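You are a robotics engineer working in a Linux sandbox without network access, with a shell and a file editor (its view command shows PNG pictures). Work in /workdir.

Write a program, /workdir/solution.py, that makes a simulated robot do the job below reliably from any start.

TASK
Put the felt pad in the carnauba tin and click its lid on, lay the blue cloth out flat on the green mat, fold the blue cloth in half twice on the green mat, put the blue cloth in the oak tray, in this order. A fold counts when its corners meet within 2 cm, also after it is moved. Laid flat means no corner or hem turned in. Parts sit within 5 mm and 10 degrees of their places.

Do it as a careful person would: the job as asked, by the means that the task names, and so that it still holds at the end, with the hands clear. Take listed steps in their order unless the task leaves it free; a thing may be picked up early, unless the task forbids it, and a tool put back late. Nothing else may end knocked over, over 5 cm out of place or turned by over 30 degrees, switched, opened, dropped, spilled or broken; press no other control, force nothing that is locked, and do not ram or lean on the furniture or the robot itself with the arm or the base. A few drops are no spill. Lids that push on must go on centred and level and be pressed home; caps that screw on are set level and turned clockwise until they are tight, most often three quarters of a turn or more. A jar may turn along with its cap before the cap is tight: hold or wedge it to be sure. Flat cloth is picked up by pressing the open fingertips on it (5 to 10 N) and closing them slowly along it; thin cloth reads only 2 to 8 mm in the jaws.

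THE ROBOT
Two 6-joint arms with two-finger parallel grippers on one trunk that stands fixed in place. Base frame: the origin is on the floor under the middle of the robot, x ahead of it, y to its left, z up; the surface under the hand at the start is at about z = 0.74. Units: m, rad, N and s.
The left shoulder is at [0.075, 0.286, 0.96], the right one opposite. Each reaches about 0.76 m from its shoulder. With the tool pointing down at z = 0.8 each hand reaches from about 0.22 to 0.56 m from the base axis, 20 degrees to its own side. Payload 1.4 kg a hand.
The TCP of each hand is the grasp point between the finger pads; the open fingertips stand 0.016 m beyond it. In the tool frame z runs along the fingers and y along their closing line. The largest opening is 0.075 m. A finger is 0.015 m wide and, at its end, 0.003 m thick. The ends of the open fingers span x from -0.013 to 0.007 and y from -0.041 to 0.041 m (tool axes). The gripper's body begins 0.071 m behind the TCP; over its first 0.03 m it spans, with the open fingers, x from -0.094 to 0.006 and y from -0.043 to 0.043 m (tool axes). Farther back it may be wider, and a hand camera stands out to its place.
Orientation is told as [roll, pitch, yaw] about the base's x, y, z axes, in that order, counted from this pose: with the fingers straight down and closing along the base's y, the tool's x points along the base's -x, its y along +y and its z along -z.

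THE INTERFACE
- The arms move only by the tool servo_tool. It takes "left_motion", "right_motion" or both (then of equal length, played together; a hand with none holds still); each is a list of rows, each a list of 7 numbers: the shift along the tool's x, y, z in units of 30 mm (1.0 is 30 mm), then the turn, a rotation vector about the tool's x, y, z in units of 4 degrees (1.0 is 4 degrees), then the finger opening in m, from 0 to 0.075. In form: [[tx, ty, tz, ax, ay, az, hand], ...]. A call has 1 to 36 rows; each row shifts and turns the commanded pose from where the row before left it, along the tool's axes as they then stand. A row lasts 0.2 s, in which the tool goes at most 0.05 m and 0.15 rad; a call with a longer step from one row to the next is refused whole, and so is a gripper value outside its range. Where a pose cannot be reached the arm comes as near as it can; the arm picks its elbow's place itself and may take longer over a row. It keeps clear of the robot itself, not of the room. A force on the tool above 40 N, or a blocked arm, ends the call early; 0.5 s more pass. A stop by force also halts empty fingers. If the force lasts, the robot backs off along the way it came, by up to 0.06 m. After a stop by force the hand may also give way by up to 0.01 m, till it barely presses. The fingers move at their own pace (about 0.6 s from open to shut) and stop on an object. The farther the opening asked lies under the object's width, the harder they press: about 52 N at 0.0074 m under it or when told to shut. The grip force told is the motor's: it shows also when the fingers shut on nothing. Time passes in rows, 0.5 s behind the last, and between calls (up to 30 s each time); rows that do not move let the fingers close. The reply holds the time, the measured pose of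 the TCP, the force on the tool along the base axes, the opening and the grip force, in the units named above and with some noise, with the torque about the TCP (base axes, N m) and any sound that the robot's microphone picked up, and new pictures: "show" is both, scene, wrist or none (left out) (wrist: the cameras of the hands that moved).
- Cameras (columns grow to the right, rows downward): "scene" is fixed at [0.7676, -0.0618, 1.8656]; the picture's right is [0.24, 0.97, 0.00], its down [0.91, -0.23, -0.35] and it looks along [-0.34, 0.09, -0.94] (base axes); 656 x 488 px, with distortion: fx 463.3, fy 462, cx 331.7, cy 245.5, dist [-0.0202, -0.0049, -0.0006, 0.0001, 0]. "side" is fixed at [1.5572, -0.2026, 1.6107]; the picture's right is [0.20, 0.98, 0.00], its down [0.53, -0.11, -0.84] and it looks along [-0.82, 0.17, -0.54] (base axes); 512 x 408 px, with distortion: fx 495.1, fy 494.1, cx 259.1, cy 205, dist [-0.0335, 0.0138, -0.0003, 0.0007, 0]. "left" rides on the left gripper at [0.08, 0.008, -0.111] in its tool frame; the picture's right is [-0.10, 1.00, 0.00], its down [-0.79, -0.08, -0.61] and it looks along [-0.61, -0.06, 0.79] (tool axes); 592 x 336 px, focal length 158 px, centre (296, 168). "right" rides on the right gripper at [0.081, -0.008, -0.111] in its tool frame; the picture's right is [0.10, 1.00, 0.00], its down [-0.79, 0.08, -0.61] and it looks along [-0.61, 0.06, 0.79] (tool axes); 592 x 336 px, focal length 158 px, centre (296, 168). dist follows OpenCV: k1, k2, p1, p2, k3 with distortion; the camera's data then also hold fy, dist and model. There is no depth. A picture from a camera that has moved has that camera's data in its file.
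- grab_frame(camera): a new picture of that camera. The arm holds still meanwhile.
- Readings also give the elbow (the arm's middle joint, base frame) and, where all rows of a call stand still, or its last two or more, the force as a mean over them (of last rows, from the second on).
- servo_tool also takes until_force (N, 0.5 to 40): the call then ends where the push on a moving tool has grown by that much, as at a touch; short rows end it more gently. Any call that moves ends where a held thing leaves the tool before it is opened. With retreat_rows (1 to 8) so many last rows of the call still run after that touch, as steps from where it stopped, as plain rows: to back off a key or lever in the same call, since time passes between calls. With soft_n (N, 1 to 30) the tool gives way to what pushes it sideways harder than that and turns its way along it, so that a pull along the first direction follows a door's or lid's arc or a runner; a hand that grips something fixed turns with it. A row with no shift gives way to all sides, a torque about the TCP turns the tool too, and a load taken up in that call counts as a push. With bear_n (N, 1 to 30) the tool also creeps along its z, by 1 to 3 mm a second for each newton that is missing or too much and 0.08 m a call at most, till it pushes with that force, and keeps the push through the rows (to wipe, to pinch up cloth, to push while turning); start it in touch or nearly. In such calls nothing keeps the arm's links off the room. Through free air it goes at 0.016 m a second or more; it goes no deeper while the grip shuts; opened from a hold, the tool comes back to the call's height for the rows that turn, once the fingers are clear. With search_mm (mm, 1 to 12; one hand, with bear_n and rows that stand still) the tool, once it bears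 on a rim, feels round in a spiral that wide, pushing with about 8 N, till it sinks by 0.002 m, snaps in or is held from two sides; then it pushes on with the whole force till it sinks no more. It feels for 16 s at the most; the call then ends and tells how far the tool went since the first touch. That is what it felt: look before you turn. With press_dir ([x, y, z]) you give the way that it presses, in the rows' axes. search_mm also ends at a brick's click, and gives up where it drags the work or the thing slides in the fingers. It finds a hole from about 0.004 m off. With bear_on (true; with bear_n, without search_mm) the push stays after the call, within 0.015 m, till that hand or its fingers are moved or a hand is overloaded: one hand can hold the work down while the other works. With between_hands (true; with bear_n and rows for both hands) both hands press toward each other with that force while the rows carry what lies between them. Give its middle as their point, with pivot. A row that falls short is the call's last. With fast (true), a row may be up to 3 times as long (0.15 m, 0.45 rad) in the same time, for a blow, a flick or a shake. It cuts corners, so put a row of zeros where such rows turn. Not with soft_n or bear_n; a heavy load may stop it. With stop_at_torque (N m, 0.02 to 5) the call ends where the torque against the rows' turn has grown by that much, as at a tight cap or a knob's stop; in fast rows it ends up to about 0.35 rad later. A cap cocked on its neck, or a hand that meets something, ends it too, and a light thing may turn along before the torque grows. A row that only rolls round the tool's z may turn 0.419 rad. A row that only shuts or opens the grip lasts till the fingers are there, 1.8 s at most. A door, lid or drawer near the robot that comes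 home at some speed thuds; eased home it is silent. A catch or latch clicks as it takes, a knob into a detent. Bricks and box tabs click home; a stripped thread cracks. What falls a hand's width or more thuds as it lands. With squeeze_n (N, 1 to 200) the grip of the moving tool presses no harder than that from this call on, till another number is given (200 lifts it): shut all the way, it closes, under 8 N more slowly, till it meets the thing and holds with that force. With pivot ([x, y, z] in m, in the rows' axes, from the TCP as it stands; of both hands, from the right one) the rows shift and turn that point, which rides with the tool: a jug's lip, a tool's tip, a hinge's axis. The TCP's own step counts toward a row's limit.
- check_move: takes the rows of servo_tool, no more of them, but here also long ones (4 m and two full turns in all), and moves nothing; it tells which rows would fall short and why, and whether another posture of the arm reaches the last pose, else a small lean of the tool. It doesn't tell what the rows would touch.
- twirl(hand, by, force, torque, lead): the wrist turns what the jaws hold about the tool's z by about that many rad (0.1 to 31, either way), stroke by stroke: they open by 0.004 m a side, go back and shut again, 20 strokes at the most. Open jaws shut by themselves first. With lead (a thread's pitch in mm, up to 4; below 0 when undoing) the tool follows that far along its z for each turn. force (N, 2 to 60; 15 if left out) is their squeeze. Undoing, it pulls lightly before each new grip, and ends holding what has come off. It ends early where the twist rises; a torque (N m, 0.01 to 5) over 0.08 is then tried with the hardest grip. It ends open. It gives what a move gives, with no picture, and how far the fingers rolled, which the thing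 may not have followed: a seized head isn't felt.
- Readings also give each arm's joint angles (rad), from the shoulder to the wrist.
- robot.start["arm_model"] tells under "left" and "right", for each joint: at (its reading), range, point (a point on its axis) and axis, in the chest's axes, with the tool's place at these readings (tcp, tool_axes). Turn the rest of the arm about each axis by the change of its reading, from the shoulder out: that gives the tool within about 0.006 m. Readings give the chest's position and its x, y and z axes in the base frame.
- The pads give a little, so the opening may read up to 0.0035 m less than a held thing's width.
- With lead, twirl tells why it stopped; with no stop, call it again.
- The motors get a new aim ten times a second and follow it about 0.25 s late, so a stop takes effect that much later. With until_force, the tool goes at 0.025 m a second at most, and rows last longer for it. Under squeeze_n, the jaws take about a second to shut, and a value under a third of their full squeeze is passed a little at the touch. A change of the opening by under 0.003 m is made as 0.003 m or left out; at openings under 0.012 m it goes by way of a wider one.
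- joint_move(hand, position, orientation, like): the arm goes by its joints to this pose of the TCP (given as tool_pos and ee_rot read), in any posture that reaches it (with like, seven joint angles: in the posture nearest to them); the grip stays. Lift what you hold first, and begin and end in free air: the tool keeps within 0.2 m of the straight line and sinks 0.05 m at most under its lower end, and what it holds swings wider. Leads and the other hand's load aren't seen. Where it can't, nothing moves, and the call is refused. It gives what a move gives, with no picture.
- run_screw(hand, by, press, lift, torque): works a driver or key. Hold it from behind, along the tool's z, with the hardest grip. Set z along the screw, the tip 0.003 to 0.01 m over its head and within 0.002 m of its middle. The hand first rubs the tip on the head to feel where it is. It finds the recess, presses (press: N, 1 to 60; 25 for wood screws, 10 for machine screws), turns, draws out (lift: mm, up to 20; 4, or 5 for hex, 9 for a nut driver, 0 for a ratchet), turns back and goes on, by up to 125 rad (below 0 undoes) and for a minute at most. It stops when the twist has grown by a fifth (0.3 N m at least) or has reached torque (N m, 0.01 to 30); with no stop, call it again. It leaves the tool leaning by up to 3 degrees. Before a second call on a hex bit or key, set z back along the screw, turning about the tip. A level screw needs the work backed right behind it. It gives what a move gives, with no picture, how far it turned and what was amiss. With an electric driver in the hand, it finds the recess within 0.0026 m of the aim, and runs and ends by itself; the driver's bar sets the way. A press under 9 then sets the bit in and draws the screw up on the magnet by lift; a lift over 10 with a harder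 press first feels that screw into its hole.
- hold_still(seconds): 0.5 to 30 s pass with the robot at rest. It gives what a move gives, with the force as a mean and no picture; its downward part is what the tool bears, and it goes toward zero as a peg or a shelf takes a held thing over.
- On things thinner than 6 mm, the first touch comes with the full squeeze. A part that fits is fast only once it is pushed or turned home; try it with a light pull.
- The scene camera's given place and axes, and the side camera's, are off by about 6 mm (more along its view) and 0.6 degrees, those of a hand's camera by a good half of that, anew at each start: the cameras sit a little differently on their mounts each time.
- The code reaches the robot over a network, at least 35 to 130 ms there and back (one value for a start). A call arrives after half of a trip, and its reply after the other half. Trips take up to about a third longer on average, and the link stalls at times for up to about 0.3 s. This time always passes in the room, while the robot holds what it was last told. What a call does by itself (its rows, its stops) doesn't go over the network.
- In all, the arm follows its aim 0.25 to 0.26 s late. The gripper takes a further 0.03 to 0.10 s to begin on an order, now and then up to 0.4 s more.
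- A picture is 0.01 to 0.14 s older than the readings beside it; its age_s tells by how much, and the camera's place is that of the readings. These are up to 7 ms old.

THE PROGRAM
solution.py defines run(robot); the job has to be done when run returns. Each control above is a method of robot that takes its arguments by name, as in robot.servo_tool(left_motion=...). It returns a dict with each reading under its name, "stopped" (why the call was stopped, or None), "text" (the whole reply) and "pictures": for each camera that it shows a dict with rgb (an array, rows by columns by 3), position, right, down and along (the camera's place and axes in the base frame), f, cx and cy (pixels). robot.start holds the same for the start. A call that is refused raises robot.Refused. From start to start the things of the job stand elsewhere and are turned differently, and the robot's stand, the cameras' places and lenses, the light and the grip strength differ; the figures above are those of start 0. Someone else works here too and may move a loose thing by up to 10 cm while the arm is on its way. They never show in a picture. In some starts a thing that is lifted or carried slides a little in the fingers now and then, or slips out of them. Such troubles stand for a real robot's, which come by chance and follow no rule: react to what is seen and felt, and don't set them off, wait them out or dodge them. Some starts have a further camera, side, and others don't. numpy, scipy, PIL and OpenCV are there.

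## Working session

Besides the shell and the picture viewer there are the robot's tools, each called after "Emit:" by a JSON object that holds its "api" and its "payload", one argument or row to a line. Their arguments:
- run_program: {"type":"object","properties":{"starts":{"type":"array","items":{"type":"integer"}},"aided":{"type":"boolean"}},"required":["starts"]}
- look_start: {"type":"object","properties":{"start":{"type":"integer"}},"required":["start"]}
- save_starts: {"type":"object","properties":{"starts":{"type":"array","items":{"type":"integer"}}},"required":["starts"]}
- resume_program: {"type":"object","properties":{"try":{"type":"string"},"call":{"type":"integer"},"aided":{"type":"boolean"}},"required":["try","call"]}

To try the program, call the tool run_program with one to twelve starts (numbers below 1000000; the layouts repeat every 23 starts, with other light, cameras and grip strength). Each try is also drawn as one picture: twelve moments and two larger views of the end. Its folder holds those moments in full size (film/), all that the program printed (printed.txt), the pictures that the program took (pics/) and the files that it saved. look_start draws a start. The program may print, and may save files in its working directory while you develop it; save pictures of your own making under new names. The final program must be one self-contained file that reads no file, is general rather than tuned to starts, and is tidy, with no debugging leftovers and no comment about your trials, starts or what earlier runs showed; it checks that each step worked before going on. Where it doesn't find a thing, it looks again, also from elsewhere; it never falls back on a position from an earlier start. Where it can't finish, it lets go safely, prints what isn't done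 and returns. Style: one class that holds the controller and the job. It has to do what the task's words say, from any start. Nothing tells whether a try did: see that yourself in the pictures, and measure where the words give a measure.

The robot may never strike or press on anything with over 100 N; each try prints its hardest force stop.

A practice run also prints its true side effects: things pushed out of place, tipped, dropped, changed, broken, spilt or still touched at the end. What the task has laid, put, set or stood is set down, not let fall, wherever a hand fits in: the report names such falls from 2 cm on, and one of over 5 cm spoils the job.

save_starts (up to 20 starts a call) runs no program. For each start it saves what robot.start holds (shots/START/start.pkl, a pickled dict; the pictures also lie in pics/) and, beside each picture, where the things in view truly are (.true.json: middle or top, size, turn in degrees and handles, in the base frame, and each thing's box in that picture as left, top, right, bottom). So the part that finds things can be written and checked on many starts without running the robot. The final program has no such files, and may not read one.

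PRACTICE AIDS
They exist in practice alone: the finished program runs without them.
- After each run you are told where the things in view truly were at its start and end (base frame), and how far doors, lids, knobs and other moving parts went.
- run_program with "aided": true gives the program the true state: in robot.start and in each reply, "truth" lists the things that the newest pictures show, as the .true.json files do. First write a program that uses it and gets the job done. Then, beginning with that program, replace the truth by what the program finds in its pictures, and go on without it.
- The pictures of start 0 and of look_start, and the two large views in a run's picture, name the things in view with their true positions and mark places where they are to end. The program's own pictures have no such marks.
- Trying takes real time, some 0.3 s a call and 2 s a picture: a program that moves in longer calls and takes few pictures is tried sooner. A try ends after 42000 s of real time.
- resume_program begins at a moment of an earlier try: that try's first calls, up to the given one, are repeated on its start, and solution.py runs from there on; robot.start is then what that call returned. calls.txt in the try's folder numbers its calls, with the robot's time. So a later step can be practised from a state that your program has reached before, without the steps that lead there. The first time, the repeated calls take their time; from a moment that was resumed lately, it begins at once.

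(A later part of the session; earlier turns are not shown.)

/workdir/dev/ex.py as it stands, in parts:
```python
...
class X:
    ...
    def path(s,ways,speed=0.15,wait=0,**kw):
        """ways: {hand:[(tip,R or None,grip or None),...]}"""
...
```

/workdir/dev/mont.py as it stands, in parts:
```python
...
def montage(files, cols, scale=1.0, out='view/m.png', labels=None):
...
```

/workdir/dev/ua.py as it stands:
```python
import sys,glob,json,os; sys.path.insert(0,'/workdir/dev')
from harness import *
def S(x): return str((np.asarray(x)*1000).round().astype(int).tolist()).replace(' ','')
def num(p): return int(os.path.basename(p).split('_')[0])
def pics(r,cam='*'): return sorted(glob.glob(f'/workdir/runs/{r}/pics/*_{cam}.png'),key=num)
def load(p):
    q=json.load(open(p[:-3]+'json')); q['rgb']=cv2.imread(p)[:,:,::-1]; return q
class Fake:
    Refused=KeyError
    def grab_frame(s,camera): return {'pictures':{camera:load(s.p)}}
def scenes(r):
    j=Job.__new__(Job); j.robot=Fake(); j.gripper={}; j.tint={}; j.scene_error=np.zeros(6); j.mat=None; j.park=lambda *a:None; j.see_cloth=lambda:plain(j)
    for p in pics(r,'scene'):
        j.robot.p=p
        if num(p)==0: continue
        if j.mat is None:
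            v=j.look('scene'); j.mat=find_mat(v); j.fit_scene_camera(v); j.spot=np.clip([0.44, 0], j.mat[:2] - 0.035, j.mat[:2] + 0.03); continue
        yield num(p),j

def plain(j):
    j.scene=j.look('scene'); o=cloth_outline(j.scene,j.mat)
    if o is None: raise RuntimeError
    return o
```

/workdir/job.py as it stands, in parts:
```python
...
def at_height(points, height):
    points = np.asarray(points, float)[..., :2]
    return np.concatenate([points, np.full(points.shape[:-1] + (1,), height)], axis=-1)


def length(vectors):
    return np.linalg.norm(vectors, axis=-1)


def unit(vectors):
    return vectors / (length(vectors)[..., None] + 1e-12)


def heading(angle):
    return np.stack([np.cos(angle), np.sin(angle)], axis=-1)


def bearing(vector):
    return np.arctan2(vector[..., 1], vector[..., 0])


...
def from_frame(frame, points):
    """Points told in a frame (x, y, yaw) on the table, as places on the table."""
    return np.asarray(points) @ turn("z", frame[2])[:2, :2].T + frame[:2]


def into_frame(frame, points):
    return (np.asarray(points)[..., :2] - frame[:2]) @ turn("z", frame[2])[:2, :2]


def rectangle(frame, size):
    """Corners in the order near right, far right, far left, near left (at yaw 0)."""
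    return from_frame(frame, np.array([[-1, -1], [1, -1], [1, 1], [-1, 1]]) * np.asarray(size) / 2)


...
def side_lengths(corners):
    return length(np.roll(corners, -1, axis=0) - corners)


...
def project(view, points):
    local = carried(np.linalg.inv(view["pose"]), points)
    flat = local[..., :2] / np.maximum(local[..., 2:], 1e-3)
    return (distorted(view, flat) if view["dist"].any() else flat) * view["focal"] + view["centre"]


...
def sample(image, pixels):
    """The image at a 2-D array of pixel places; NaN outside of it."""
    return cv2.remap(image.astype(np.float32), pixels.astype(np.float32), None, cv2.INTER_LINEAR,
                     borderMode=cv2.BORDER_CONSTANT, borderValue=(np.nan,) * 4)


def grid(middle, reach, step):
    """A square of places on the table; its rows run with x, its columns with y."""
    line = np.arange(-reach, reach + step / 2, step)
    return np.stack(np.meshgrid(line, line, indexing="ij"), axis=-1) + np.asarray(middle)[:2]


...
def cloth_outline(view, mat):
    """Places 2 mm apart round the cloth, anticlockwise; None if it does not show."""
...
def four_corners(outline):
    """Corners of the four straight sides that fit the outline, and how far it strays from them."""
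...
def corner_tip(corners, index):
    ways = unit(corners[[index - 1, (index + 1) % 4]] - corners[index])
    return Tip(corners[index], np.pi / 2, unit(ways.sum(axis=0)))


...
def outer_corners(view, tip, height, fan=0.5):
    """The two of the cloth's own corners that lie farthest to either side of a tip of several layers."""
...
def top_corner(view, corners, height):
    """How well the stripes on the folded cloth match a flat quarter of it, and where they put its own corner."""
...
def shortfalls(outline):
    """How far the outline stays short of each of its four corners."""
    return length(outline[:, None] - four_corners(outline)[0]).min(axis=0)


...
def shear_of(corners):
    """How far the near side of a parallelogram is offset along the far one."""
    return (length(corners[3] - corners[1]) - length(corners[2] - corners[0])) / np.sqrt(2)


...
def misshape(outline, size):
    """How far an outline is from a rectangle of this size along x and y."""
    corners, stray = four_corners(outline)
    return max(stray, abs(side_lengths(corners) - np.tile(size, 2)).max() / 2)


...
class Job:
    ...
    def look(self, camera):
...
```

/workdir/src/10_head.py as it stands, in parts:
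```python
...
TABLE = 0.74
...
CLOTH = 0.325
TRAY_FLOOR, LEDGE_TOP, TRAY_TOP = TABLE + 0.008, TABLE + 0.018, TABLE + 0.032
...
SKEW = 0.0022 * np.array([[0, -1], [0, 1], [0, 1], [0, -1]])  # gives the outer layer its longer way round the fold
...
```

View /workdir/view/m220.png

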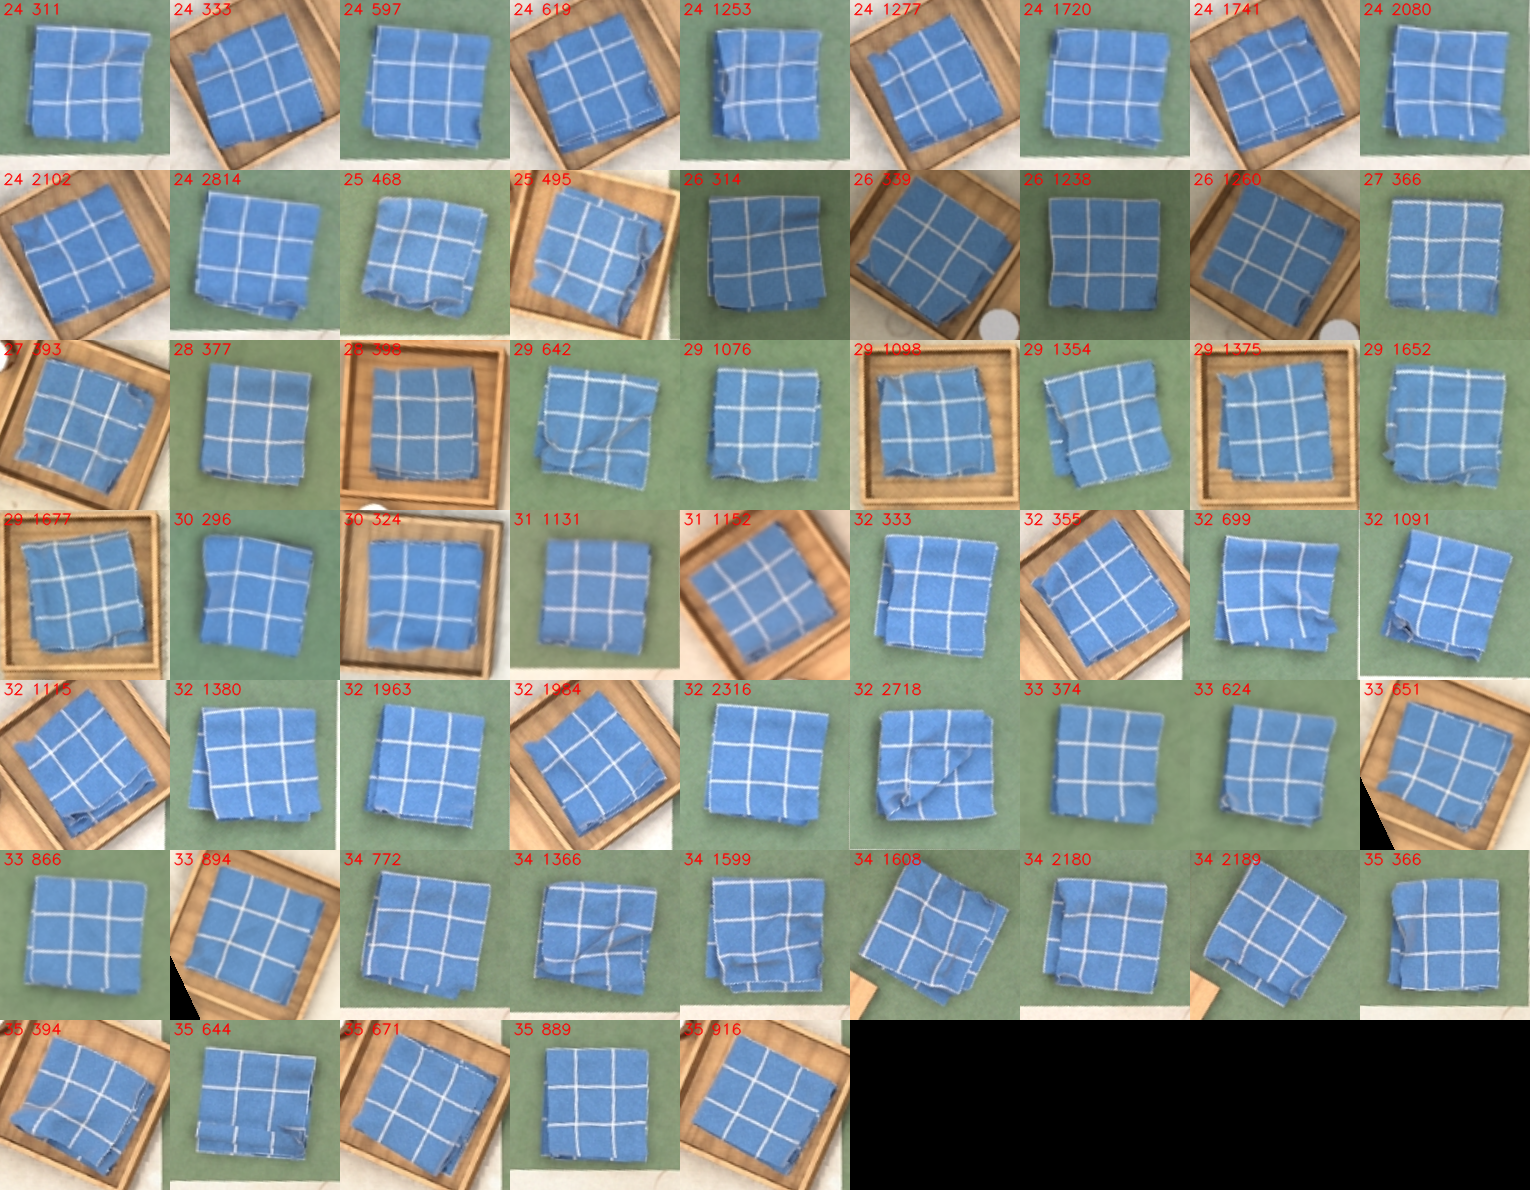

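```bash
cd /workdir; for f in u4 u5 u6 u7 u8 t14 t15 t16 t17 t18 t19; do echo "== $f"; head -c 900 dev/$f.py; done; cat view/u3_218.txt
```

```text
== u4
import sys; sys.path.insert(0,'/workdir/dev')
from ua import *
from mont import montage
L=[];N=[]
for r in sys.argv[1:]:
    W=[(num(p),p.split('_')[-1][0]) for p in pics(r) if p.endswith(('left.png','right.png'))]; last=0
    for n,j in scenes(r):
        w=''.join(c for k,c in W if last<k<n); last=n
        if w not in('lr','lrlr','lrlrlr'): continue
        o=j.see_cloth()
        if .7<spread_of(o)<.88: L.append(top(j.scene,o.mean(0),.175,.35/249)[:250,:250]); N.append(r[-2:]+' %d '%n+w)
montage(L,6,1,labels=N)
== u5
import sys; sys.path.insert(0,'/workdir/dev')
from ua import *
for r in sorted(glob.glob('/workdir/runs/21[78]_*')):
    r=os.path.basename(r); out=[]; prev=None; last=0
    for n,j in scenes(r):
        dn=n-last; last=n
        try: o=j.see_cloth()
        except RuntimeError: continue
        if prev is not None and dn>17: out.append(prev)
        m=misshape(o,(CLOTH,CLOTH)); prev=None
        if is_open(o) and m>.0075 and dents_of(o).max()>.005: prev='%d:m%s,s%s%s'%(n,S(m),S(shortfalls(o).max()),S(dents_of(o)))
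    if out: print(r[-3:],*out)
== u6
import sys; sys.path.insert(0,'/workdir/dev')
from ua import *
for r in sorted(glob.glob('/workdir/runs/21[78]_*')):
    r=os.path.basename(r); P=pics(r,'scene'); out=[]
    for n,j in scenes(r):
        if n in (num(P[2]),num(P[len(P)//2]),num(P[-2]),num(P[-1])): t=find_tray(j.look('scene'),j.mat); out.append('NONE' if t is None else '%.0f,%.0f'%(100*t[0],100*t[1]))
    print(r[-3:],*out,end=' | ')
== u7
import sys; sys.path.insert(0,'/workdir/dev')
from ua import *
import inspect,job
src=inspect.getsource(job.find_tray).replace("    if np.max(scores) < 0.6:","    global VOTES; VOTES=votes; print('score %.2f'%np.max(scores),end=' ')\n    if np.max(scores) < 0.3:"); exec(src,job.__dict__); I=[]
for r,k in (('217_start310',-2),('217_start311',-2),('218_start315',-1),('217_start301',-2),('218_start319',-2)):
    P=pics(r,'scene')
    for n,j in scenes(r):
        if n==num(P[k]):
            v=j.look('scene'); print(r,job.find_tray(v,j.mat)); I.append(np.vstack([top(v,j.mat[:2]-[0,.15],.6,.004)[60:240,:250],np.dstack([((job.VOTES+.5)*255).astype(np.uint8)]*3)[60:240,:250]]))
cv2.imwrite('view/m.png',np.hstack(I))
== u8
import sys; sys.path.insert(0,'/workdir/dev')
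from ua import *
for r in ('217_start310','218_start315','217_start301'):
    for n,j in scenes(r):
        if n==num(pics(r,'scene')[-2]): o=j.see_cloth(); print(r,cut_off(j.scene,o).sum())
O={n:j.see_cloth() for n,j in scenes('218_start319') if n in(223,273,980,1137,510)}
seq=iter(O.values()); j.dress=lambda:next(seq); j.reading={'time_s':0}
j.swivel=lambda *a:print('swivel',S(a[0])); j.plan_lay=lambda o,sp,t:print('lay',S(sp),t,S([x.place for x in pairs_of(o,sp)[0][0].values()])) or (0,0); j.lay_out=lambda *a:0; j.tip=lambda h:np.zeros(3)
try: j.flatten()
except StopIteration: pass
tiny=np.concatenate([np.linspace(a,b,30) for a,b in sides_of(np.array([[0,0],[.05,0],[.06,.01],[0,.3]]))]); print(dents_of(tiny))
j.tray=find_tray(j.look('scene'),j.mat); print(Job.see_cloth(j).shape)
== t14
import sys,glob; sys.path.insert(0,'/workdir/dev')
from gv import *
def S(x): return str((np.asarray(x)*1000).round().astype(int).tolist()).replace(' ','')
F=[]
for a in '196 198 201 203 204 216'.split():
  for p in sorted(glob.glob(f'/workdir/runs/{a}_*')):
    r=os.path.basename(p)
    if not os.path.exists(p+'/views.pkl'): continue
    V=list(views(r,lambda v:v.get('label') in('lay','shut') or v['tag'] in('f2','sw'))); cur={}
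    for v in V:
        v['t']=to_world(v['mat'],v['truth'],v['truth']['blue cloth']['own_corners']); k=(v.get('label') or v['tag'])+v['camera'][0]
        if k=='sws': cur={}
        v={x:(y.astype(np.uint8) if x=='rgb' else y.astype(np.float16) if x=='blue' else y) for x,y in v.items() if x not in('colour','grey','truth')}
        if k=='layl' and 'layl' in cur: k='openl'
        if k=='f2s':
            if 'layl' in cur and 'f2s' not in cur: cur[k]=v; cur['nam== t15
import sys,glob; sys.path.insert(0,'/workdir/dev')
from gv import *
def S(x): return str((np.asarray(x)*1000).round().astype(int).tolist()).replace(' ','')
F=pickle.load(open('/workdir/dev/F.pkl','rb')); A=[];L=[];N=[]
for f in F:
    if 'sws' not in f or 'shutl' not in f: continue
    t0=f['sws']['t']; o=np.lexsort((t0[:,2],t0[:,0]>t0[:,0].mean()))[[2,3,1,0]]
    T=lambda k:f[k]['t'][o]; tip=lambda k,h='left':f[k]['hands'][h][:3,3]
    hold=(T('shutl')[2:].mean(0)-tip('shutl')); free=T('layl')[2:].mean(0)-tip('layl'); at=tip('layl')-T('layl')[:2].mean(0); fin=T('f2s')[2:].mean(0)-T('f2s')[:2].mean(0)
    gap=tip('layl')-tip('layl','right'); mv=T('f2s')[:2].mean(0)-T('layl')[:2].mean(0); mv0=T('layl')[:2].mean(0)-T('sws')[:2].mean(0)
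    if length(fin)>.06 or length(T('f2s')[0]-T('f2s')[1])>.03: continue
    A.append([*hold,*free,*at[:2],*gap[:2],*mv0[:2],*fin[:2]]); N.append(f['name']+'== t16
import sys,glob; sys.path.insert(0,'/workdir/dev')
from gv import *
F=pickle.load(open('/workdir/dev/F.pkl','rb')); G=[]
for f in F:
    if 'sws' not in f or 'shutl' not in f: continue
    r=f['name'].replace('/','_start'); t0=f['sws']['t']; o=np.lexsort((t0[:,2],t0[:,0]>t0[:,0].mean()))[[2,3,1,0]]; T=lambda k:f[k]['t'][o]
    fin=T('f2s')[2:].mean(0)-T('f2s')[:2].mean(0)
    if length(fin)>.06 or length(T('f2s')[0]-T('f2s')[1])>.03: continue
    V=list(views(r,lambda v:f['sws']['n']<=v['n']<=f['f2s']['n'])); c=four_corners(cloth_outline(V[0],V[0]['mat']))[0]; yaw=bearing(c[1]+c[2]-c[0]-c[3]); fr=np.r_[T('layl')[:2,:2].mean(0),yaw]
    g=dict(name=f['name'],fin=into_frame(np.r_[0,0,yaw],fin),pre=into_frame(fr,c),yaw=yaw)
    for h,far,near in (('left',2,3),('right',1,0)):
        W=[v for v in V if v['camera']==h]; k=next(i for i,v in enumerate(W) if v.get('label')=='lay'); plain=[v for == t17
import pickle,numpy as np
G=pickle.load(open('/workdir/dev/G.pkl','rb')); np.set_printoptions(suppress=True,precision=2,linewidth=200)
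a=lambda h,k:1000*np.array([g[h][k] for g in G]); Y=1000*np.array([g['fin'] for g in G]); P=1000*np.array([g['pre'] for g in G])
for h in ('left','right'):
    for k in ('early','late','hold','z','holdz'): print(h,k,a(h,k).mean(0),a(h,k).std(0))
    d=a(h,'early')-a(h,'late'); print(' diff',d.mean(0),d.std(0))
print('Y',Y.mean(0),Y.std(0))
def fit(name,*c):
    X=np.column_stack([*c,np.ones(len(Y))]); w=np.linalg.lstsq(X,Y,rcond=None)[0]; H=np.diag(X@np.linalg.pinv(X)); print(name,w[:-1].T.round(2).tolist(),'loo',((X@w-Y)/(1-H)[:,None]).std(0))
for k in ('early','late'):
    L=a('left','tip')-a('left',k); R=a('right','tip')-a('right',k)
    fit(k,L,R); fit(k+'+hold',L,R,a('left','hold'),a('right','hold')); fit(k+'+z',L,R,a('left','z'),a('right','z'))
fit(== t18
import glob,re,os
for p in sorted(glob.glob('/workdir/runs/1[6-9]*/log.txt')+glob.glob('/workdir/runs/2*/log.txt')):
    L=open(p).read().split('\n'); src=open(os.path.dirname(p)+'/job_used.py').read() if os.path.exists(os.path.dirname(p)+'/job_used.py') else ''
    for i,l in enumerate(L):
        if l.startswith('OFF f1 '):
            ws=[]
            for m in L[max(0,i-16):i]:
                w=re.findall(r'w(\d+\.\d) g(\d+)',m)
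                if len(w)==2 and max(float(x[0]) for x in w)<20 and not ws: ws=w
            if ws and any(float(a)>8.8 and int(b)>7 for a,b in ws): print(p[14:17],p.split('start')[1][:-8],'61' if '0.061' in src else '',' '.join(a+'/'+b for a,b in ws),*l.split()[3:])
== t19
import sys; sys.path.insert(0,'/workdir/dev')
from ua import *
R=pickle.load(open('/workdir/dev/R.pkl','rb')); D=pickle.load(open('/workdir/dev/D.pkl','rb')); R=[r for r,d in zip(R,D) if d['tray'] and not d['dup']]
FIN={313:[[0.419,-0.355],[0.415,-0.356],[0.409,-0.365],[0.413,-0.361]],316:[[0.484,-0.286],[0.473,-0.291],[0.472,-0.294],[0.483,-0.284]],318:[[0.604,-0.341],[0.603,-0.341],[0.611,-0.356],[0.61,-0.347]],321:[[0.499,-0.255],[0.497,-0.257],[0.503,-0.255],[0.492,-0.261]],322:[[0.412,-0.31],[0.417,-0.321],[0.415,-0.311],[0.403,-0.315]],323:[[0.508,-0.384],[0.506,-0.383],[0.516,-0.374],[0.512,-0.375]]}
for s,t in FIN.items():
    t=np.array(t)
    for n,j in scenes(f'218_start{s}'): pass
    v=j.look('scene'); c=four_corners(cloth_outline(v,j.mat))[0]; R.append(dict(name=str(s),t=t,c=np.roll(c,-length(c-t.mean(0)).argmin(),axis=0),lv=TRAY_FLOOR,v=v))
X=[]
for r in R:
    v={k:(x.ast
312 656 miss [-24,18] out [-18,21] M back [-6,-3] a8 n85 s[25,-6] | 
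312 1350 miss [-12,-4] out [-7,3] M back [-5,-6] a11 n86 s[-1,-2] | T back [-3,2] a8 n89 s[-12,-2] | 
313 347 miss [-14,11] out [-4,13] M back [-10,-2] a11 n91 s[-5,0] | T back [-12,2] a12 n88 s[-3,-2] | 
314 361 miss [-19,1] out [-13,9] M back [-5,-8] a9 n57 s[2,-18] | 
314 847 miss [-5,0] out [-2,18] M back [-3,-18] a19 n64 s[19,-3] | 
315 588 miss [0,-7] out [9,-1] M back [-9,-6] a13 n91 s[-11,-2] | T back [-8,-8] a11 n84 s[-15,0] | 
316 469 miss [-14,11] out [-5,10] M back [-9,1] a14 n76 s[10,-6] | T back [-23,3] a29 n89 s[-3,6] | 
316 856 miss [-14,15] out [-13,16] M back [-2,-1] a19 n87 s[-4,-5] | T back [-7,5] a5 n90 s[-11,-6] | 
317 352 miss [-10,14] out [3,15] M back [-14,-1] a18 n92 s[18,-1] | 
317 604 miss [-16,5] out [-5,7] M back [-10,-2] a17 n87 s[7,-5] | T back [-18,3] a20 n76 s[-3,-2] | 
317 1248 miss [-29,23] out [-11,20] M back [-18,3] a27 n82 s[24,-11] | 
317 1463 miss [-26,6] out [-3,3] M back [-23,3] a34 n81 s[-10,-12] | 
318 303 miss [-22,-3] out [-19,7] M back [-3,-10] a13 n87 s[-2,-2] | T back [-2,-10] a14 n88 s[-5,-3] | 
320 502 miss [-8,0] out [-3,6] M back [-5,-6] a13 n93 s[9,-7] | T back [-9,-4] a6 n92 s[-13,0] | 
320 878 miss [-9,16] out [-1,18] M back [-8,-2] a20 n94 s[0,-11] | 
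320 1588 miss [-13,17] out [0,17] M back [-13,0] a17 n86 s[17,-5] | 
321 486 miss [5,-4] out [14,-1] M back [-10,-2] a11 n92 s[1,3] | T back [-9,-1] a9 n89 s[-2,1] | 
322 318 miss [19,-28] out [28,0] M back [-9,-28] a38 n93 s[10,5] | 
322 678 miss [-4,-4] out [4,-1] M back [-8,-3] a16 n91 s[0,-5] | T back [-11,-11] a15 n93 s[4,-3] | 
322 1019 miss [-8,15] out [-3,14] M back [-5,1] a13 n86 s[2,-2] | T back [-14,-1] a14 n86 s[-4,-1] | 
323 472 miss [-8,6] out [10,11] M back [-18,-5] a20 n87 s[11,5] | 
323 679 miss [-8,7] out [0,11] M back [-8,-3] a8 n88 s[12,-3] | 
323 1408 miss [-16,5] out [-7,11] M back [-9,-6] a13 n88 s[1,-1] | T back [-11,-2] a13 n86 s[-19,-4] | 
```

```bash
cd /workdir; cat > dev/v1.py <<'EOF'
import sys; sys.path.insert(0,'/workdir/dev')
from ua import *
import pickle
R=[]
for r in sorted(glob.glob(f'/workdir/runs/{sys.argv[1]}_*')):
    r=os.path.basename(r); P=pics(r,'scene'); N=[num(p) for p in P]
    W=[(num(p),p.split('_')[-1][0]) for p in pics(r) if p.endswith(('left.png','right.png'))]
    _,j=next(scenes(r))
    def at(k):
        j.robot.p=P[k]; o=plain(j); return o,j.scene
    for k in range(4,len(P)):
        w=''.join(c for m,c in W if N[k-1]<m<N[k])
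        if not(w.startswith('rl') and w.endswith('rlr')): continue
        try:
            fl,_=at(k-3); h,_=at(k-2); s,_=at(k-1); f,v=at(k)
        except RuntimeError: continue
        if misshape(f,(CLOTH/2,CLOTH/2))>.03: continue
        c=four_corners(f)[0]; c=np.roll(c,-np.argmax(c@heading(np.pi/4)),axis=0); fr=np.r_[c[0],bearing(c[0]-c[2])-np.pi/4]
        neat,tp=top_corner(v,c,TABLE+.008)
        R.append(dict(r=r,k=k,n=N[k],shear=shear_of(four_corners(fl)[0]),back=into_frame(fr,tp),neat=neat,sides=side_lengths(c)[[3,0]]-CLOTH/2,hs=side_lengths(four_corners(h)[0]),ss=side_lengths(four_corners(s)[0]),short=shortfalls(fl),H=misshape(h,(CLOTH/2,CLOTH)),S=misshape(s,(CLOTH,CLOTH/2))))
pickle.dump(R,open(f'/workdir/dev/V{sys.argv[2]}.pkl','wb'))
EOF
python3 dev/v1.py '21[78]' a & python3 dev/v1.py 220 b; wait
cat > dev/v2.py <<'EOF'
import sys; sys.path.insert(0,'/workdir/dev')
from ua import *
import pickle
R=pickle.load(open('/workdir/dev/Va.pkl','rb'))+pickle.load(open('/workdir/dev/Vb.pkl','rb')); R=[r for r in R if r['neat']>.7]
print('goal shear',S(shear_of(rectangle(np.r_[0,0,0],CLOTH)+SKEW)),S(rectangle(np.r_[0,0,0],CLOTH)))
for b in ('217','218','220'):
    Q=[r for r in R if r['r'].startswith(b)]; print(b,len(Q),'shear',np.mean([r['shear'] for r in Q]).round(4),np.std([r['shear'] for r in Q]).round(4),'back',S(np.mean([r['back'] for r in Q],0)),S(np.std([r['back'] for r in Q],0)),'sides',S(np.mean([r['sides'] for r in Q],0)))
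x=np.array([r['shear'] for r in R]); y=np.array([r['back'][0] for r in R]); print('slope',np.polyfit(x,y,1),np.corrcoef(x,y)[0,1],len(x))
y2=np.array([r['hs'][1] for r in R]); print('open side length vs shear',np.polyfit(x,y2,1),np.corrcoef(x,y2)[0,1]); print('back vs open side',np.corrcoef(y2,y)[0,1])
F=pickle.load(open('/workdir/dev/F.pkl','rb')); A=[]
for f in F:
    if 'sws' not in f: continue
    t0=f['sws']['t']; o=np.lexsort((t0[:,2],t0[:,0]>t0[:,0].mean()))[[2,3,1,0]]; a=t0[o]; b=f['f2s']['t'][o]
    if length(b[:,None,:2]-b[:,:2]).max()>.05: continue
    A.append([a[1,0]-a[0,0],a[3,0]-a[2,0],b[1,0]-b[0,0],b[2,0]-b[3,0],b[2,0]-b[0,0],b[1,1]-b[0,1],b[2,1]-b[0,1],b[3,1]-b[0,1],b[3,2]-TABLE])
A=1000*np.array(A); np.set_printoptions(suppress=True,precision=1,linewidth=200); print(len(A),'pre d1,d2 | post d1,d2,L | y1,y2,y3,z'); print(A.mean(0),np.median(A,0),A.std(0),sep='\n'); np.set_printoptions(precision=2); print(np.corrcoef(A.T))
EOF
python3 dev/v2.py
```

```text
goal shear -4 [[-162,-162],[162,-162],[162,162],[-162,162]]
217 21 shear -0.0005 0.004 back [-11,-3] [4,3] sides [3,0]
218 21 shear -0.0007 0.0045 back [-10,-4] [5,6] sides [5,-3]
220 28 shear -0.001 0.005 back [-11,-4] [5,4] sides [1,2]
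slope [ 0.231 -0.01 ] 0.21566040265546577 70
open side length vs shear [-0.052  0.326] -0.10062330105034464
back vs open side 0.08050935778951201
47 pre d1,d2 | post d1,d2,L | y1,y2,y3,z
[-1.1 -2.3 -0.6  9.1 10.1  1.7 -3.4 -0.2 13.5]
[ 0.  -2.  -1.   8.  12.   2.  -3.1 -1.  12. ]
[ 5.5  5.8  4.4  7.5  8.5  5.  11.2 11.3  5.7]
[[ 1.   -0.4   0.88  0.06 -0.08  0.36  0.31  0.35  0.16]
 [-0.4   1.   -0.33  0.28  0.31 -0.03 -0.03 -0.13  0.12]
 [ 0.88 -0.33  1.    0.12  0.02  0.18  0.23  0.23  0.23]
 [ 0.06  0.28  0.12  1.    0.24  0.04  0.12  0.32  0.34]
 [-0.08  0.31  0.02  0.24  1.    0.08 -0.51 -0.46  0.09]
 [ 0.36 -0.03  0.18  0.04  0.08  1.    0.33  0.25 -0.19]
 [ 0.31 -0.03  0.23  0.12 -0.51  0.33  1.    0.85 -0.16]
 [ 0.35 -0.13  0.23  0.32 -0.46  0.25  0.85  1.   -0.14]
 [ 0.16  0.12  0.23  0.34  0.09 -0.19 -0.16 -0.14  1.  ]]
```

```bash
cd /workdir; tail -n +9 dev/t19.py; cat dev/mont.py; grep -n "def top" -A8 dev/harness.py; cat > dev/v3.py <<'EOF'
import sys; sys.path.insert(0,'/workdir/dev')
from ua import *
import pickle
R=pickle.load(open('/workdir/dev/R.pkl','rb')); D=pickle.load(open('/workdir/dev/D.pkl','rb'))
print(len(R),R[0].keys(),D[0].keys(),R[0]['v'].keys())
for r,d in zip(R,D):
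    if d['dup'] or not d['tray']: continue
    t=np.array(r['t']); print(r['name'],S(length(t[:,None,:2]-t[:,:2]).max()),S(t[:,2].max()-r['lv']) if t.shape[1]>2 else '-',end=' | ')
EOF
python3 dev/v3.py
```

```text
X=[]
for r in R:
    v={k:(x.astype(np.float32) if k in('rgb','blue') else x) for k,x in r['v'].items()}; c,t,lv=r['c'],r['t'],r['lv']; cam=v['pose'][:3,3]
    up=lambda h:cam[:2]+(c-cam[:2])*(cam[2]-h)/(cam[2]-TABLE-.003); c2=up(lv+.004)
    e=outer_corners(v,corner_tip(c2,0),lv+.004); neat,tp=top_corner(v,c2,lv+.008); a=max(length(e[0]-e[1])-.003,*length(e-tp)); q=into_frame(np.r_[tp,bearing(c2[0]-c2[2])-np.pi/4],c2[0])
    if neat>.58 and a<.027: X.append(1000*np.r_[length(t[:,None,:2]-t[:,:2]).max(),a,length(c[0]-tp),length(c2[0]-tp),side_lengths(c2)[[3,0]]-CLOTH/2,q,length(c2[0]-c2[2])-length(c2[1]-c2[3])])
X=np.array(X); X=X[np.argsort(X[:,0])]; np.save('/workdir/dev/X.npy',X); Y=np.minimum(X[:,0],26); bad=X[:,0]>20
for name,z in (('a',X[:,1]),('b',X[:,2]),('b2',X[:,3]),('b2+.5s',X[:,3]+.5*X[:,4:6].max(1)),('a+b2',X[:,1]+X[:,3]),('b2+.5sl',X[:,3]+.5*X[:,5])): print(name,np.corrcoef(z,Y)[0,1].round(2),'auc',(z[bad,None]>z[~bad]).mean().round(3))
print(*['%d:%d,%d,%d/%d'%tuple(x[[0,1,3,4,5]].round()) for x in X])
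import sys, cv2, numpy as np
def montage(files, cols, scale=1.0, out='view/m.png', labels=None):
    ims=[cv2.imread(f) if isinstance(f,str) else f for f in files]
    ims=[cv2.resize(i,None,fx=scale,fy=scale,interpolation=cv2.INTER_AREA if scale<1 else cv2.INTER_CUBIC) for i in ims]
    h=max(i.shape[0] for i in ims); w=max(i.shape[1] for i in ims)
    rows=(len(ims)+cols-1)//cols
    M=np.zeros((rows*h,cols*w,3),np.uint8)
    for k,i in enumerate(ims):
        if labels: cv2.putText(i,str(labels[k]),(3,14),0,0.5,(0,0,255),1,cv2.LINE_AA)
        M[k//cols*h:k//cols*h+i.shape[0],k%cols*w:k%cols*w+i.shape[1]]=i
    cv2.imwrite(out,M)
if __name__=='__main__':
    montage(sys.argv[4:],int(sys.argv[2]),float(sys.argv[3]),sys.argv[1],labels=[f.split('/')[-1][:-4] for f in sys.argv[4:]])
62:def top(v,middle,reach,step=0.001,z=TABLE):
63-    return np.nan_to_num(sample(v['rgb'],project(v,at_height(grid(middle,reach,step),z))))[:,:,::-1].astype(np.uint8).copy()
64-def offline(run,n):
65-    j=Job.__new__(Job); j.__dict__.update(state_at(run,n)); return j
66-def state_at(run,n):
67-    S=pickle.load(open(f'/workdir/runs/{run}/states.pkl','rb')); return dict(dict(grips={}),**S[n])|dict(aim=S[n-1]['aim'],opening=S[n-1]['opening'])
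205 dict_keys(['name', 'run', 'n', 't', 'c', 'lv', 'o', 'v']) dict_keys(['name', 'dup', 'd', 'neat', 'e', 't', 'c', 's', 'tray', 'n']) dict_keys(['rgb', 'blue', 'pose', 'focal', 'centre', 'dist', 'blind'])
185/0T 27 8 | 185/1T 38 20 | 185/13T 31 11 | 185/2T 121 9 | 185/20T 45 8 | 185/5T 22 10 | 185/8T 62 14 | 186/0T 16 9 | 187/0T 14 9 | 188/0T 10 9 | 189/1T 16 20 | 189/12T 16 10 | 189/15T 10 12 | 189/16T 15 18 | 189/2T 18 12 | 189/21T 9 15 | 189/6T 51 20 | 190/11T 34 11 | 190/13T 35 23 | 190/18T 18 12 | 190/20T 15 10 | 190/5T 38 12 | 190/7T 11 7 | 196/10T 31 22 | 196/17T 17 14 | 196/2T 12 13 | 196/9T 10 13 | 198/1T 28 13 | 198/11T 32 21 | 198/13T 23 19 | 198/6T 23 8 | 198/8T 29 17 | 199/14T 24 6 | 200/14T 22 6 | 201/17T 17 13 | 201/18T 24 14 | 201/20T 19 7 | 201/21T 13 8 | 201/22T 13 17 | 201/5T 9 21 | 201/7T 7 13 | 201/9T 8 14 | 204/235T 12 12 | 204/236T 10 11 | 204/240T 20 7 | 204/241T 18 15 | 204/244T 10 6 | 204/246T 16 30 | 216/231T 11 19 | 217/300T 14 18 | 217/301T 22 14 | 217/302T 7 16 | 217/303T 16 23 | 217/304T 11 18 | 217/305T 16 13 | 217/307T 11 14 | 217/308T 14 10 | 217/309T 11 14 | 217/310T 23 15 | 
```

```bash
cd /workdir; cat > dev/v4.py <<'EOF'
import sys; sys.path.insert(0,'/workdir/dev')
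from ua import *
from mont import montage
import pickle
R=pickle.load(open('/workdir/dev/R.pkl','rb')); D=pickle.load(open('/workdir/dev/D.pkl','rb')); M=[r for r,d in zip(R,D) if not d['tray']]; R=[r for r,d in zip(R,D) if d['tray'] and not d['dup']]
FIN={313:[[0.419,-0.355],[0.415,-0.356],[0.409,-0.365],[0.413,-0.361]],316:[[0.484,-0.286],[0.473,-0.291],[0.472,-0.294],[0.483,-0.284]],318:[[0.604,-0.341],[0.603,-0.341],[0.611,-0.356],[0.61,-0.347]],321:[[0.499,-0.255],[0.497,-0.257],[0.503,-0.255],[0.492,-0.261]],322:[[0.412,-0.31],[0.417,-0.321],[0.415,-0.311],[0.403,-0.315]],323:[[0.508,-0.384],[0.506,-0.383],[0.516,-0.374],[0.512,-0.375]],
325:[[0.4,-0.428],[0.4,-0.407],[0.396,-0.407],[0.413,-0.403]],326:[[0.465,-0.203],[0.471,-0.21],[0.464,-0.213],[0.464,-0.203]],327:[[0.443,-0.376],[0.448,-0.389],[0.45,-0.365],[0.45,-0.383]],328:[[0.478,-0.23],[0.483,-0.223],[0.484,-0.222],[0.489,-0.234]],329:[[0.474,-0.361],[0.462,-0.361],[0.478,-0.376],[0.486,-0.353]],330:[[0.404,-0.303],[0.402,-0.304],[0.411,-0.305],[0.413,-0.297]],331:[[0.376,-0.344],[0.383,-0.343],[0.371,-0.348],[0.381,-0.341]],333:[[0.391,-0.115],[0.389,-0.116],[0.386,-0.123],[0.392,-0.119]],334:[[0.35,-0.25],[0.348,-0.257],[0.344,-0.248],[0.341,-0.249]],335:[[0.332,-0.283],[0.331,-0.283],[0.324,-0.291],[0.329,-0.282]]}
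for s,t in FIN.items():
    t=np.array(t); r=f'{218 if s<324 else 220}_start{s}'; _,j=next(scenes(r)); j.robot.p=pics(r,'scene')[-1]
    v=j.look('scene'); c=four_corners(cloth_outline(v,j.mat))[0]; R.append(dict(name=str(s),t=t,c=np.roll(c,-length(c-t.mean(0)).argmin(),axis=0),lv=TRAY_FLOOR,v=v))
K=[]
for r in R:
    v={k:(x.astype(np.float32) if k in('rgb','blue') else x) for k,x in r['v'].items() if k in('rgb','blue','pose','focal','centre','dist','blind')}; c,t,lv=r['c'],np.array(r['t']),r['lv']
    e=outer_corners(v,corner_tip(c,0),lv+.004); neat,tp=top_corner(v,c,lv+.008); a=max(length(e[0]-e[1])-.003,*length(e-tp)); b=length(c[0]-tp)
    if neat>.6 and a<.023 and b<.019: K.append(dict(name=r['name'],v=v,c=c,t=t,lv=lv,e=e,tp=tp,neat=neat,a=a,b=b,s=side_lengths(c)[[3,0]]-CLOTH/2,d=length(t[:,None,:2]-t[:,:2]).max()))
K.sort(key=lambda k:k['d']); pickle.dump(K,open('/workdir/dev/K.pkl','wb')); L=[];N=[]
for k in K:
    fr=np.r_[k['c'][0],bearing(k['c'][0]-k['c'][2])-np.pi/4]; pl=at_height(from_frame(fr,grid([-.03,-.03],.045,.0005)),k['lv']+.006)
    L.append(np.nan_to_num(sample(k['v']['rgb'],project(k['v'],pl)))[:180,:180,::-1].astype(np.uint8).copy()); N.append('%s d%s'%(k['name'][-6:],S(k['d'])))
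    print(k['name'],'d',S(k['d']),'a',S(k['a']),'b',S(k['b']),'n%.0f'%(100*k['neat']),S(k['s']),'' if k['a']<=.02 and k['b']<=.0137 and k['s'][1]<=.0105 else 'REJ',end=' | ')
montage(L,8,1,labels=N)
EOF
python3 dev/v4.py
```

```text
201/7T d 7 a 10 b 6 n90 [0,6]  | 217/302T d 7 a 4 b 1 n84 [-7,-5]  | 201/9T d 8 a 14 b 7 n94 [-3,4]  | 201/5T d 9 a 14 b 5 n92 [-5,-5]  | 189/21T d 9 a 10 b 6 n79 [-5,-2]  | 333 d 9 a 11 b 10 n94 [-1,-2]  | 326 d 10 a 7 b 7 n92 [-2,-1]  | 188/0T d 10 a 9 b 9 n87 [8,1]  | 196/9T d 10 a 15 b 15 n79 [7,0] REJ | 189/15T d 10 a 9 b 6 n78 [-3,-6]  | 204/236T d 10 a 11 b 11 n89 [3,-1]  | 204/244T d 10 a 15 b 8 n77 [-10,-3]  | 334 d 11 a 14 b 8 n89 [-5,-5]  | 190/7T d 11 a 8 b 4 n87 [1,-1]  | 216/231T d 11 a 17 b 12 n91 [-4,4]  | 217/304T d 11 a 5 b 3 n86 [-7,-8]  | 217/307T d 11 a 11 b 8 n80 [-4,-4]  | 217/309T d 11 a 10 b 11 n92 [-2,2]  | 335 d 11 a 12 b 6 n93 [-12,-2]  | 204/235T d 12 a 18 b 10 n85 [-4,-4]  | 196/2T d 12 a 16 b 11 n83 [3,1]  | 201/21T d 13 a 15 b 10 n91 [-5,3]  | 321 d 13 a 9 b 9 n89 [-2,1]  | 201/22T d 13 a 16 b 16 n82 [-5,-1] REJ | 331 d 13 a 11 b 9 n87 [-18,-3]  | 328 d 13 a 13 b 14 n86 [-6,-2] REJ | 330 d 13 a 16 b 8 n86 [-10,2]  | 323 d 13 a 13 b 12 n87 [-18,-4]  | 217/300T d 14 a 14 b 12 n79 [-19,-2]  | 313 d 14 a 13 b 7 n89 [-1,8]  | 187/0T d 14 a 17 b 18 n80 [12,6] REJ | 217/308T d 14 a 16 b 15 n83 [-3,-5] REJ | 190/20T d 15 a 12 b 8 n77 [-4,0]  | 316 d 15 a 15 b 7 n90 [-6,-2]  | 189/16T d 15 a 9 b 11 n93 [-7,0]  | 322 d 15 a 14 b 13 n86 [-4,-1]  | 217/305T d 16 a 14 b 14 n91 [-1,-2] REJ | 217/303T d 16 a 18 b 9 n89 [6,-3]  | 186/0T d 16 a 17 b 18 n71 [15,2] REJ | 189/12T d 16 a 11 b 4 n78 [-3,7]  | 189/1T d 16 a 14 b 10 n81 [3,0]  | 318 d 17 a 15 b 10 n90 [-6,-4]  | 201/17T d 17 a 19 b 14 n89 [8,1] REJ | 204/241T d 18 a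 17 b 14 n82 [-4,-6] REJ | 189/2T d 18 a 18 b 16 n85 [-6,4] REJ | 201/20T d 19 a 19 b 8 n89 [3,6]  | 204/240T d 20 a 17 b 12 n91 [2,8]  | 217/301T d 22 a 19 b 17 n89 [-1,3] REJ | 185/5T d 22 a 15 b 18 n79 [1,8] REJ | 217/310T d 23 a 14 b 16 n91 [10,-8] REJ | 198/13T d 23 a 22 b 18 n88 [-4,6] REJ | 201/18T d 24 a 11 b 14 n84 [7,-4] REJ | 327 d 24 a 14 b 11 n87 [-4,10]  | 329 d 25 a 9 b 9 n88 [4,-4]  | 325 d 28 a 18 b 14 n87 [-2,2]  | 198/8T d 29 a 14 b 15 n85 [2,8] REJ | 198/11T d 32 a 14 b 16 n83 [2,0] REJ | 
```

View /workdir/view/m.png

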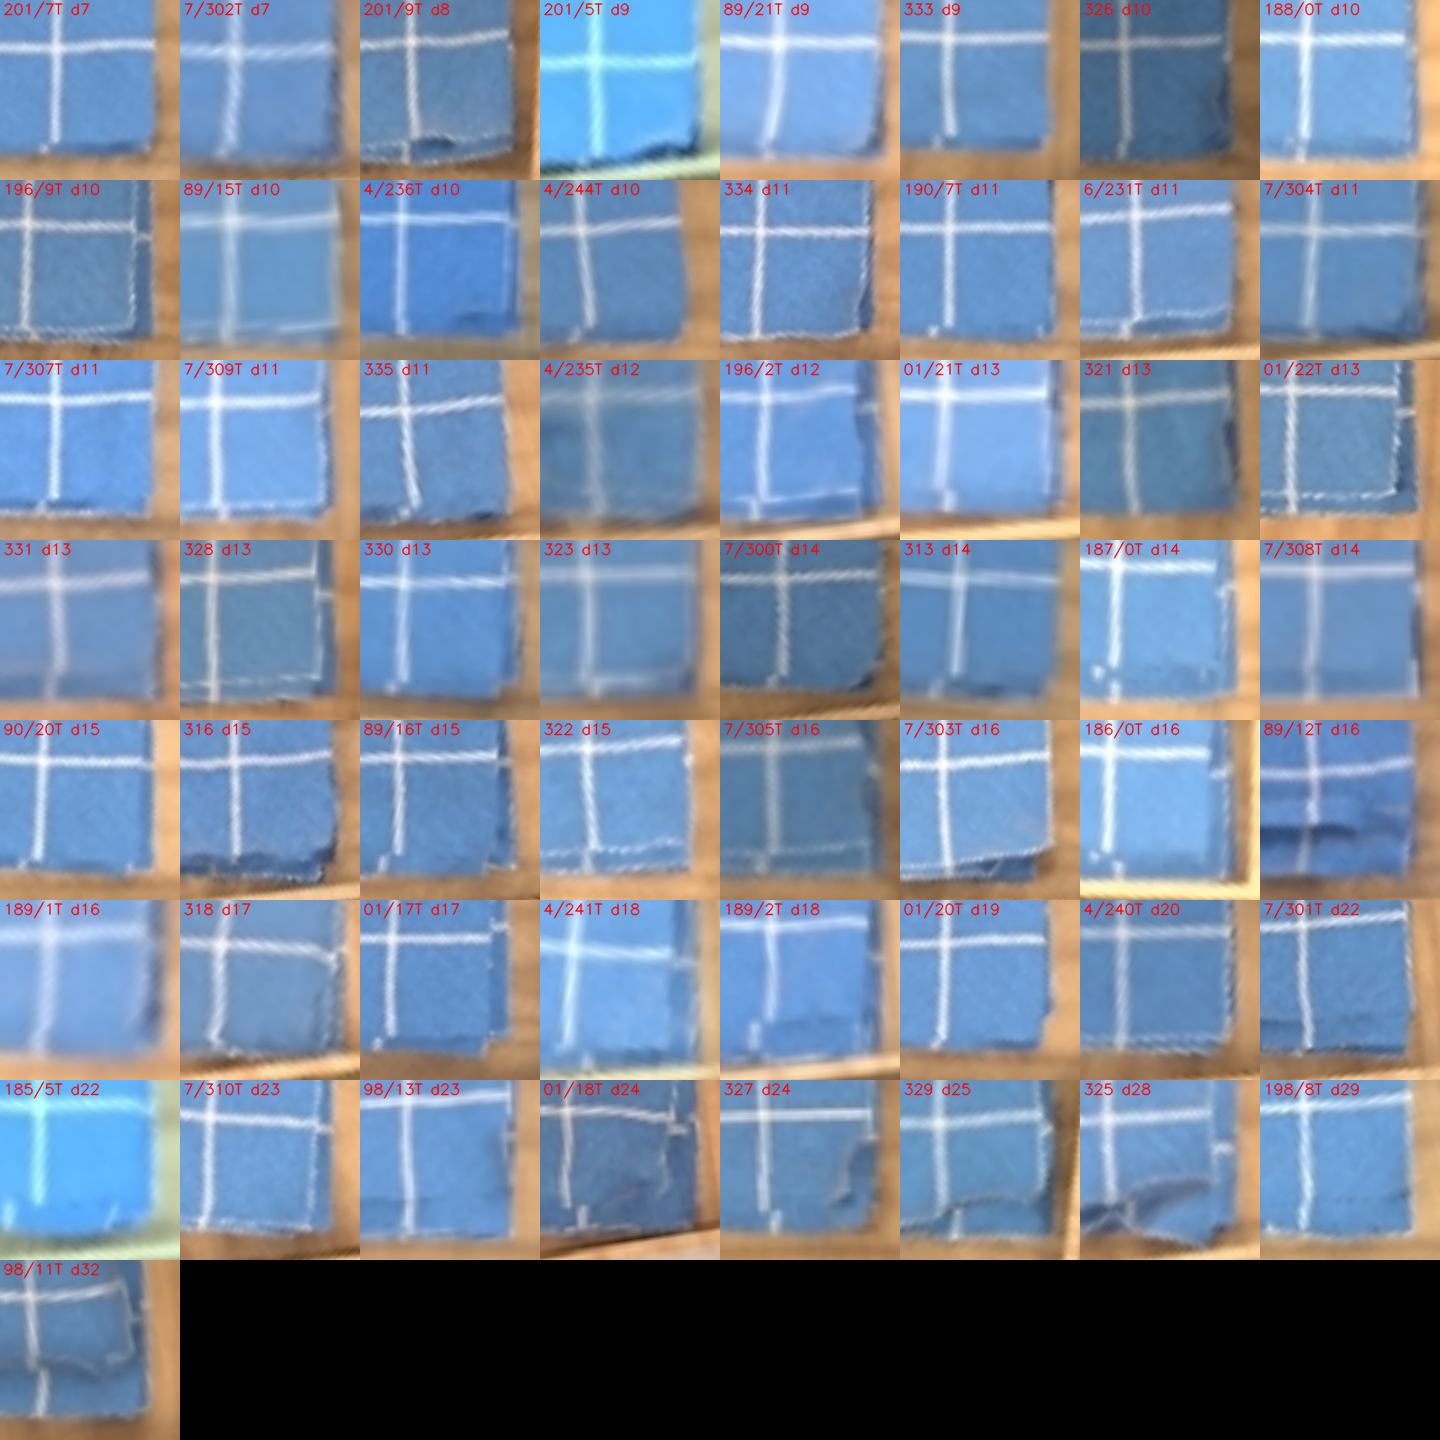

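```bash
cd /workdir; cat > dev/v5.py <<'EOF'
import sys; sys.path.insert(0,'/workdir/dev')
from ua import *
import pickle
K=pickle.load(open('/workdir/dev/K.pkl','rb'))
def shade(v,c,h,m,far=.042,sg=1.0):
    ways=unit(c[[1,3]]-c[0]); mid=(m+far)/2
    pl=c[0]+grid([mid,mid],(far-m)/2,.001)@ways
    light=ndimage.gaussian_filter(sample(v['rgb'][...,2],project(v,at_height(pl,h))),sg)
    return 1-light.min()/np.median(light), (ndimage.grey_closing(light,11)-light).max()/np.median(light)
for k in K:
    ok=k['a']<=.02 and k['b']<=.0137 and k['s'][1]<=.0105
    print('%-9s'%k['name'],'d',S(k['d']),'b',S(k['b']),*['%2.0f/%-2.0f'%tuple(100*np.array(shade(k['v'],k['c'],TABLE+.003,m))) for m in (.009,.011,.013,.015)],'' if ok else 'REJ')
EOF
python3 dev/v5.py
```

```text
201/7T    d 7 b 6  3/4   3/4   3/4   3/4  
217/302T  d 7 b 1  5/4   3/3   3/3   3/3  
201/9T    d 8 b 7 30/33  9/14  3/4   3/4  
201/5T    d 9 b 5  9/9   6/5   6/5   6/5  
189/21T   d 9 b 6  7/5   5/3   3/3   2/3  
333       d 9 b 10  5/5   5/5   5/5   5/5  
326       d 10 b 7 19/13 16/13 12/10  7/7  
188/0T    d 10 b 9  8/8   5/4   3/4   2/2  
196/9T    d 10 b 15  6/8   6/5   6/5   5/5  REJ
189/15T   d 10 b 6  5/3   5/4   3/3   3/3  
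204/236T  d 10 b 11 18/13  8/5   6/3   6/3  
204/244T  d 10 b 8  7/6   6/7   5/6   4/5  
334       d 11 b 8 16/7  14/7  11/6   9/6  
190/7T    d 11 b 4  3/3   3/3   3/3   3/3  
216/231T  d 11 b 12  4/9   4/5   4/5   4/5  
217/304T  d 11 b 3 12/11  3/3   3/2   2/2  
217/307T  d 11 b 8  6/7   6/8   6/7   6/7  
217/309T  d 11 b 11  5/4   4/3   2/2   2/2  
335       d 11 b 6  8/8   8/8   8/9   8/8  
204/235T  d 12 b 10  7/6   7/6   7/6   7/6  
196/2T    d 12 b 11 13/18  3/6   3/4   2/3  
201/21T   d 13 b 10 13/8   9/5   6/3   5/4  
321       d 13 b 9 14/12  9/11  7/7   5/4  
201/22T   d 13 b 16 23/25  9/7   8/7   6/5  REJ
331       d 13 b 9 12/8   9/6   7/5   6/4  
328       d 13 b 14  5/10  5/4   4/4   2/3  REJ
330       d 13 b 8  8/7   7/5   5/4   4/3  
323       d 13 b 12 14/4  14/3  15/7  13/7  
217/300T  d 14 b 12  9/8   9/8   8/8   8/8  
313       d 14 b 7 10/8   8/6   7/6   6/6  
187/0T    d 14 b 18 16/11 16/12 11/10  8/8  REJ
217/308T  d 14 b 15  8/7   6/6   4/4   3/3  REJ
190/20T   d 15 b 8  4/4   4/4   4/4   4/4  
316       d 15 b 7 25/23 13/11  5/6   4/4  
189/16T   d 15 b 11  7/4   5/4   5/4   5/3  
322       d 15 b 13 13/18 12/17  6/7   6/6  
217/305T  d 16 b 14  9/13  6/10  6/4   5/6  REJ
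217/303T  d 16 b 9 47/49 12/15  3/3   3/3  
186/0T    d 16 b 18 21/15 18/17  9/9   5/4  REJ
189/12T   d 16 b 4 33/27 32/27 32/27 31/26 
189/1T    d 16 b 10 12/8   9/6   6/3   5/3  
318       d 17 b 10 18/12 17/16  9/8   4/4  
201/17T   d 17 b 14  6/7   4/4   3/4   2/4  REJ
204/241T  d 18 b 14 13/12  9/8   4/4   2/2  REJ
189/2T    d 18 b 16 12/5  12/5  13/5  13/9  REJ
201/20T   d 19 b 8  4/4   3/3   2/3   2/3  
204/240T  d 20 b 12  3/4   3/3   2/3   2/3  
217/301T  d 22 b 17 11/8  11/7  11/7  11/10 REJ
185/5T    d 22 b 18  8/6   4/3   3/3   3/3  REJ
217/310T  d 23 b 16  9/7  10/5  10/7   6/4  REJ
198/13T   d 23 b 18 11/9  10/9  11/8  11/11 REJ
201/18T   d 24 b 14 14/15 14/25 15/17 15/11 REJ
327       d 24 b 11 23/21 23/20 24/18 25/23 
329       d 25 b 9 20/15 20/11 21/14 19/13 
325       d 28 b 14 27/19 27/19 27/18 28/18 
198/8T    d 29 b 15 12/7  10/5   8/4   7/6  REJ
198/11T   d 32 b 16 15/16 15/13 15/12 15/11 REJ
```

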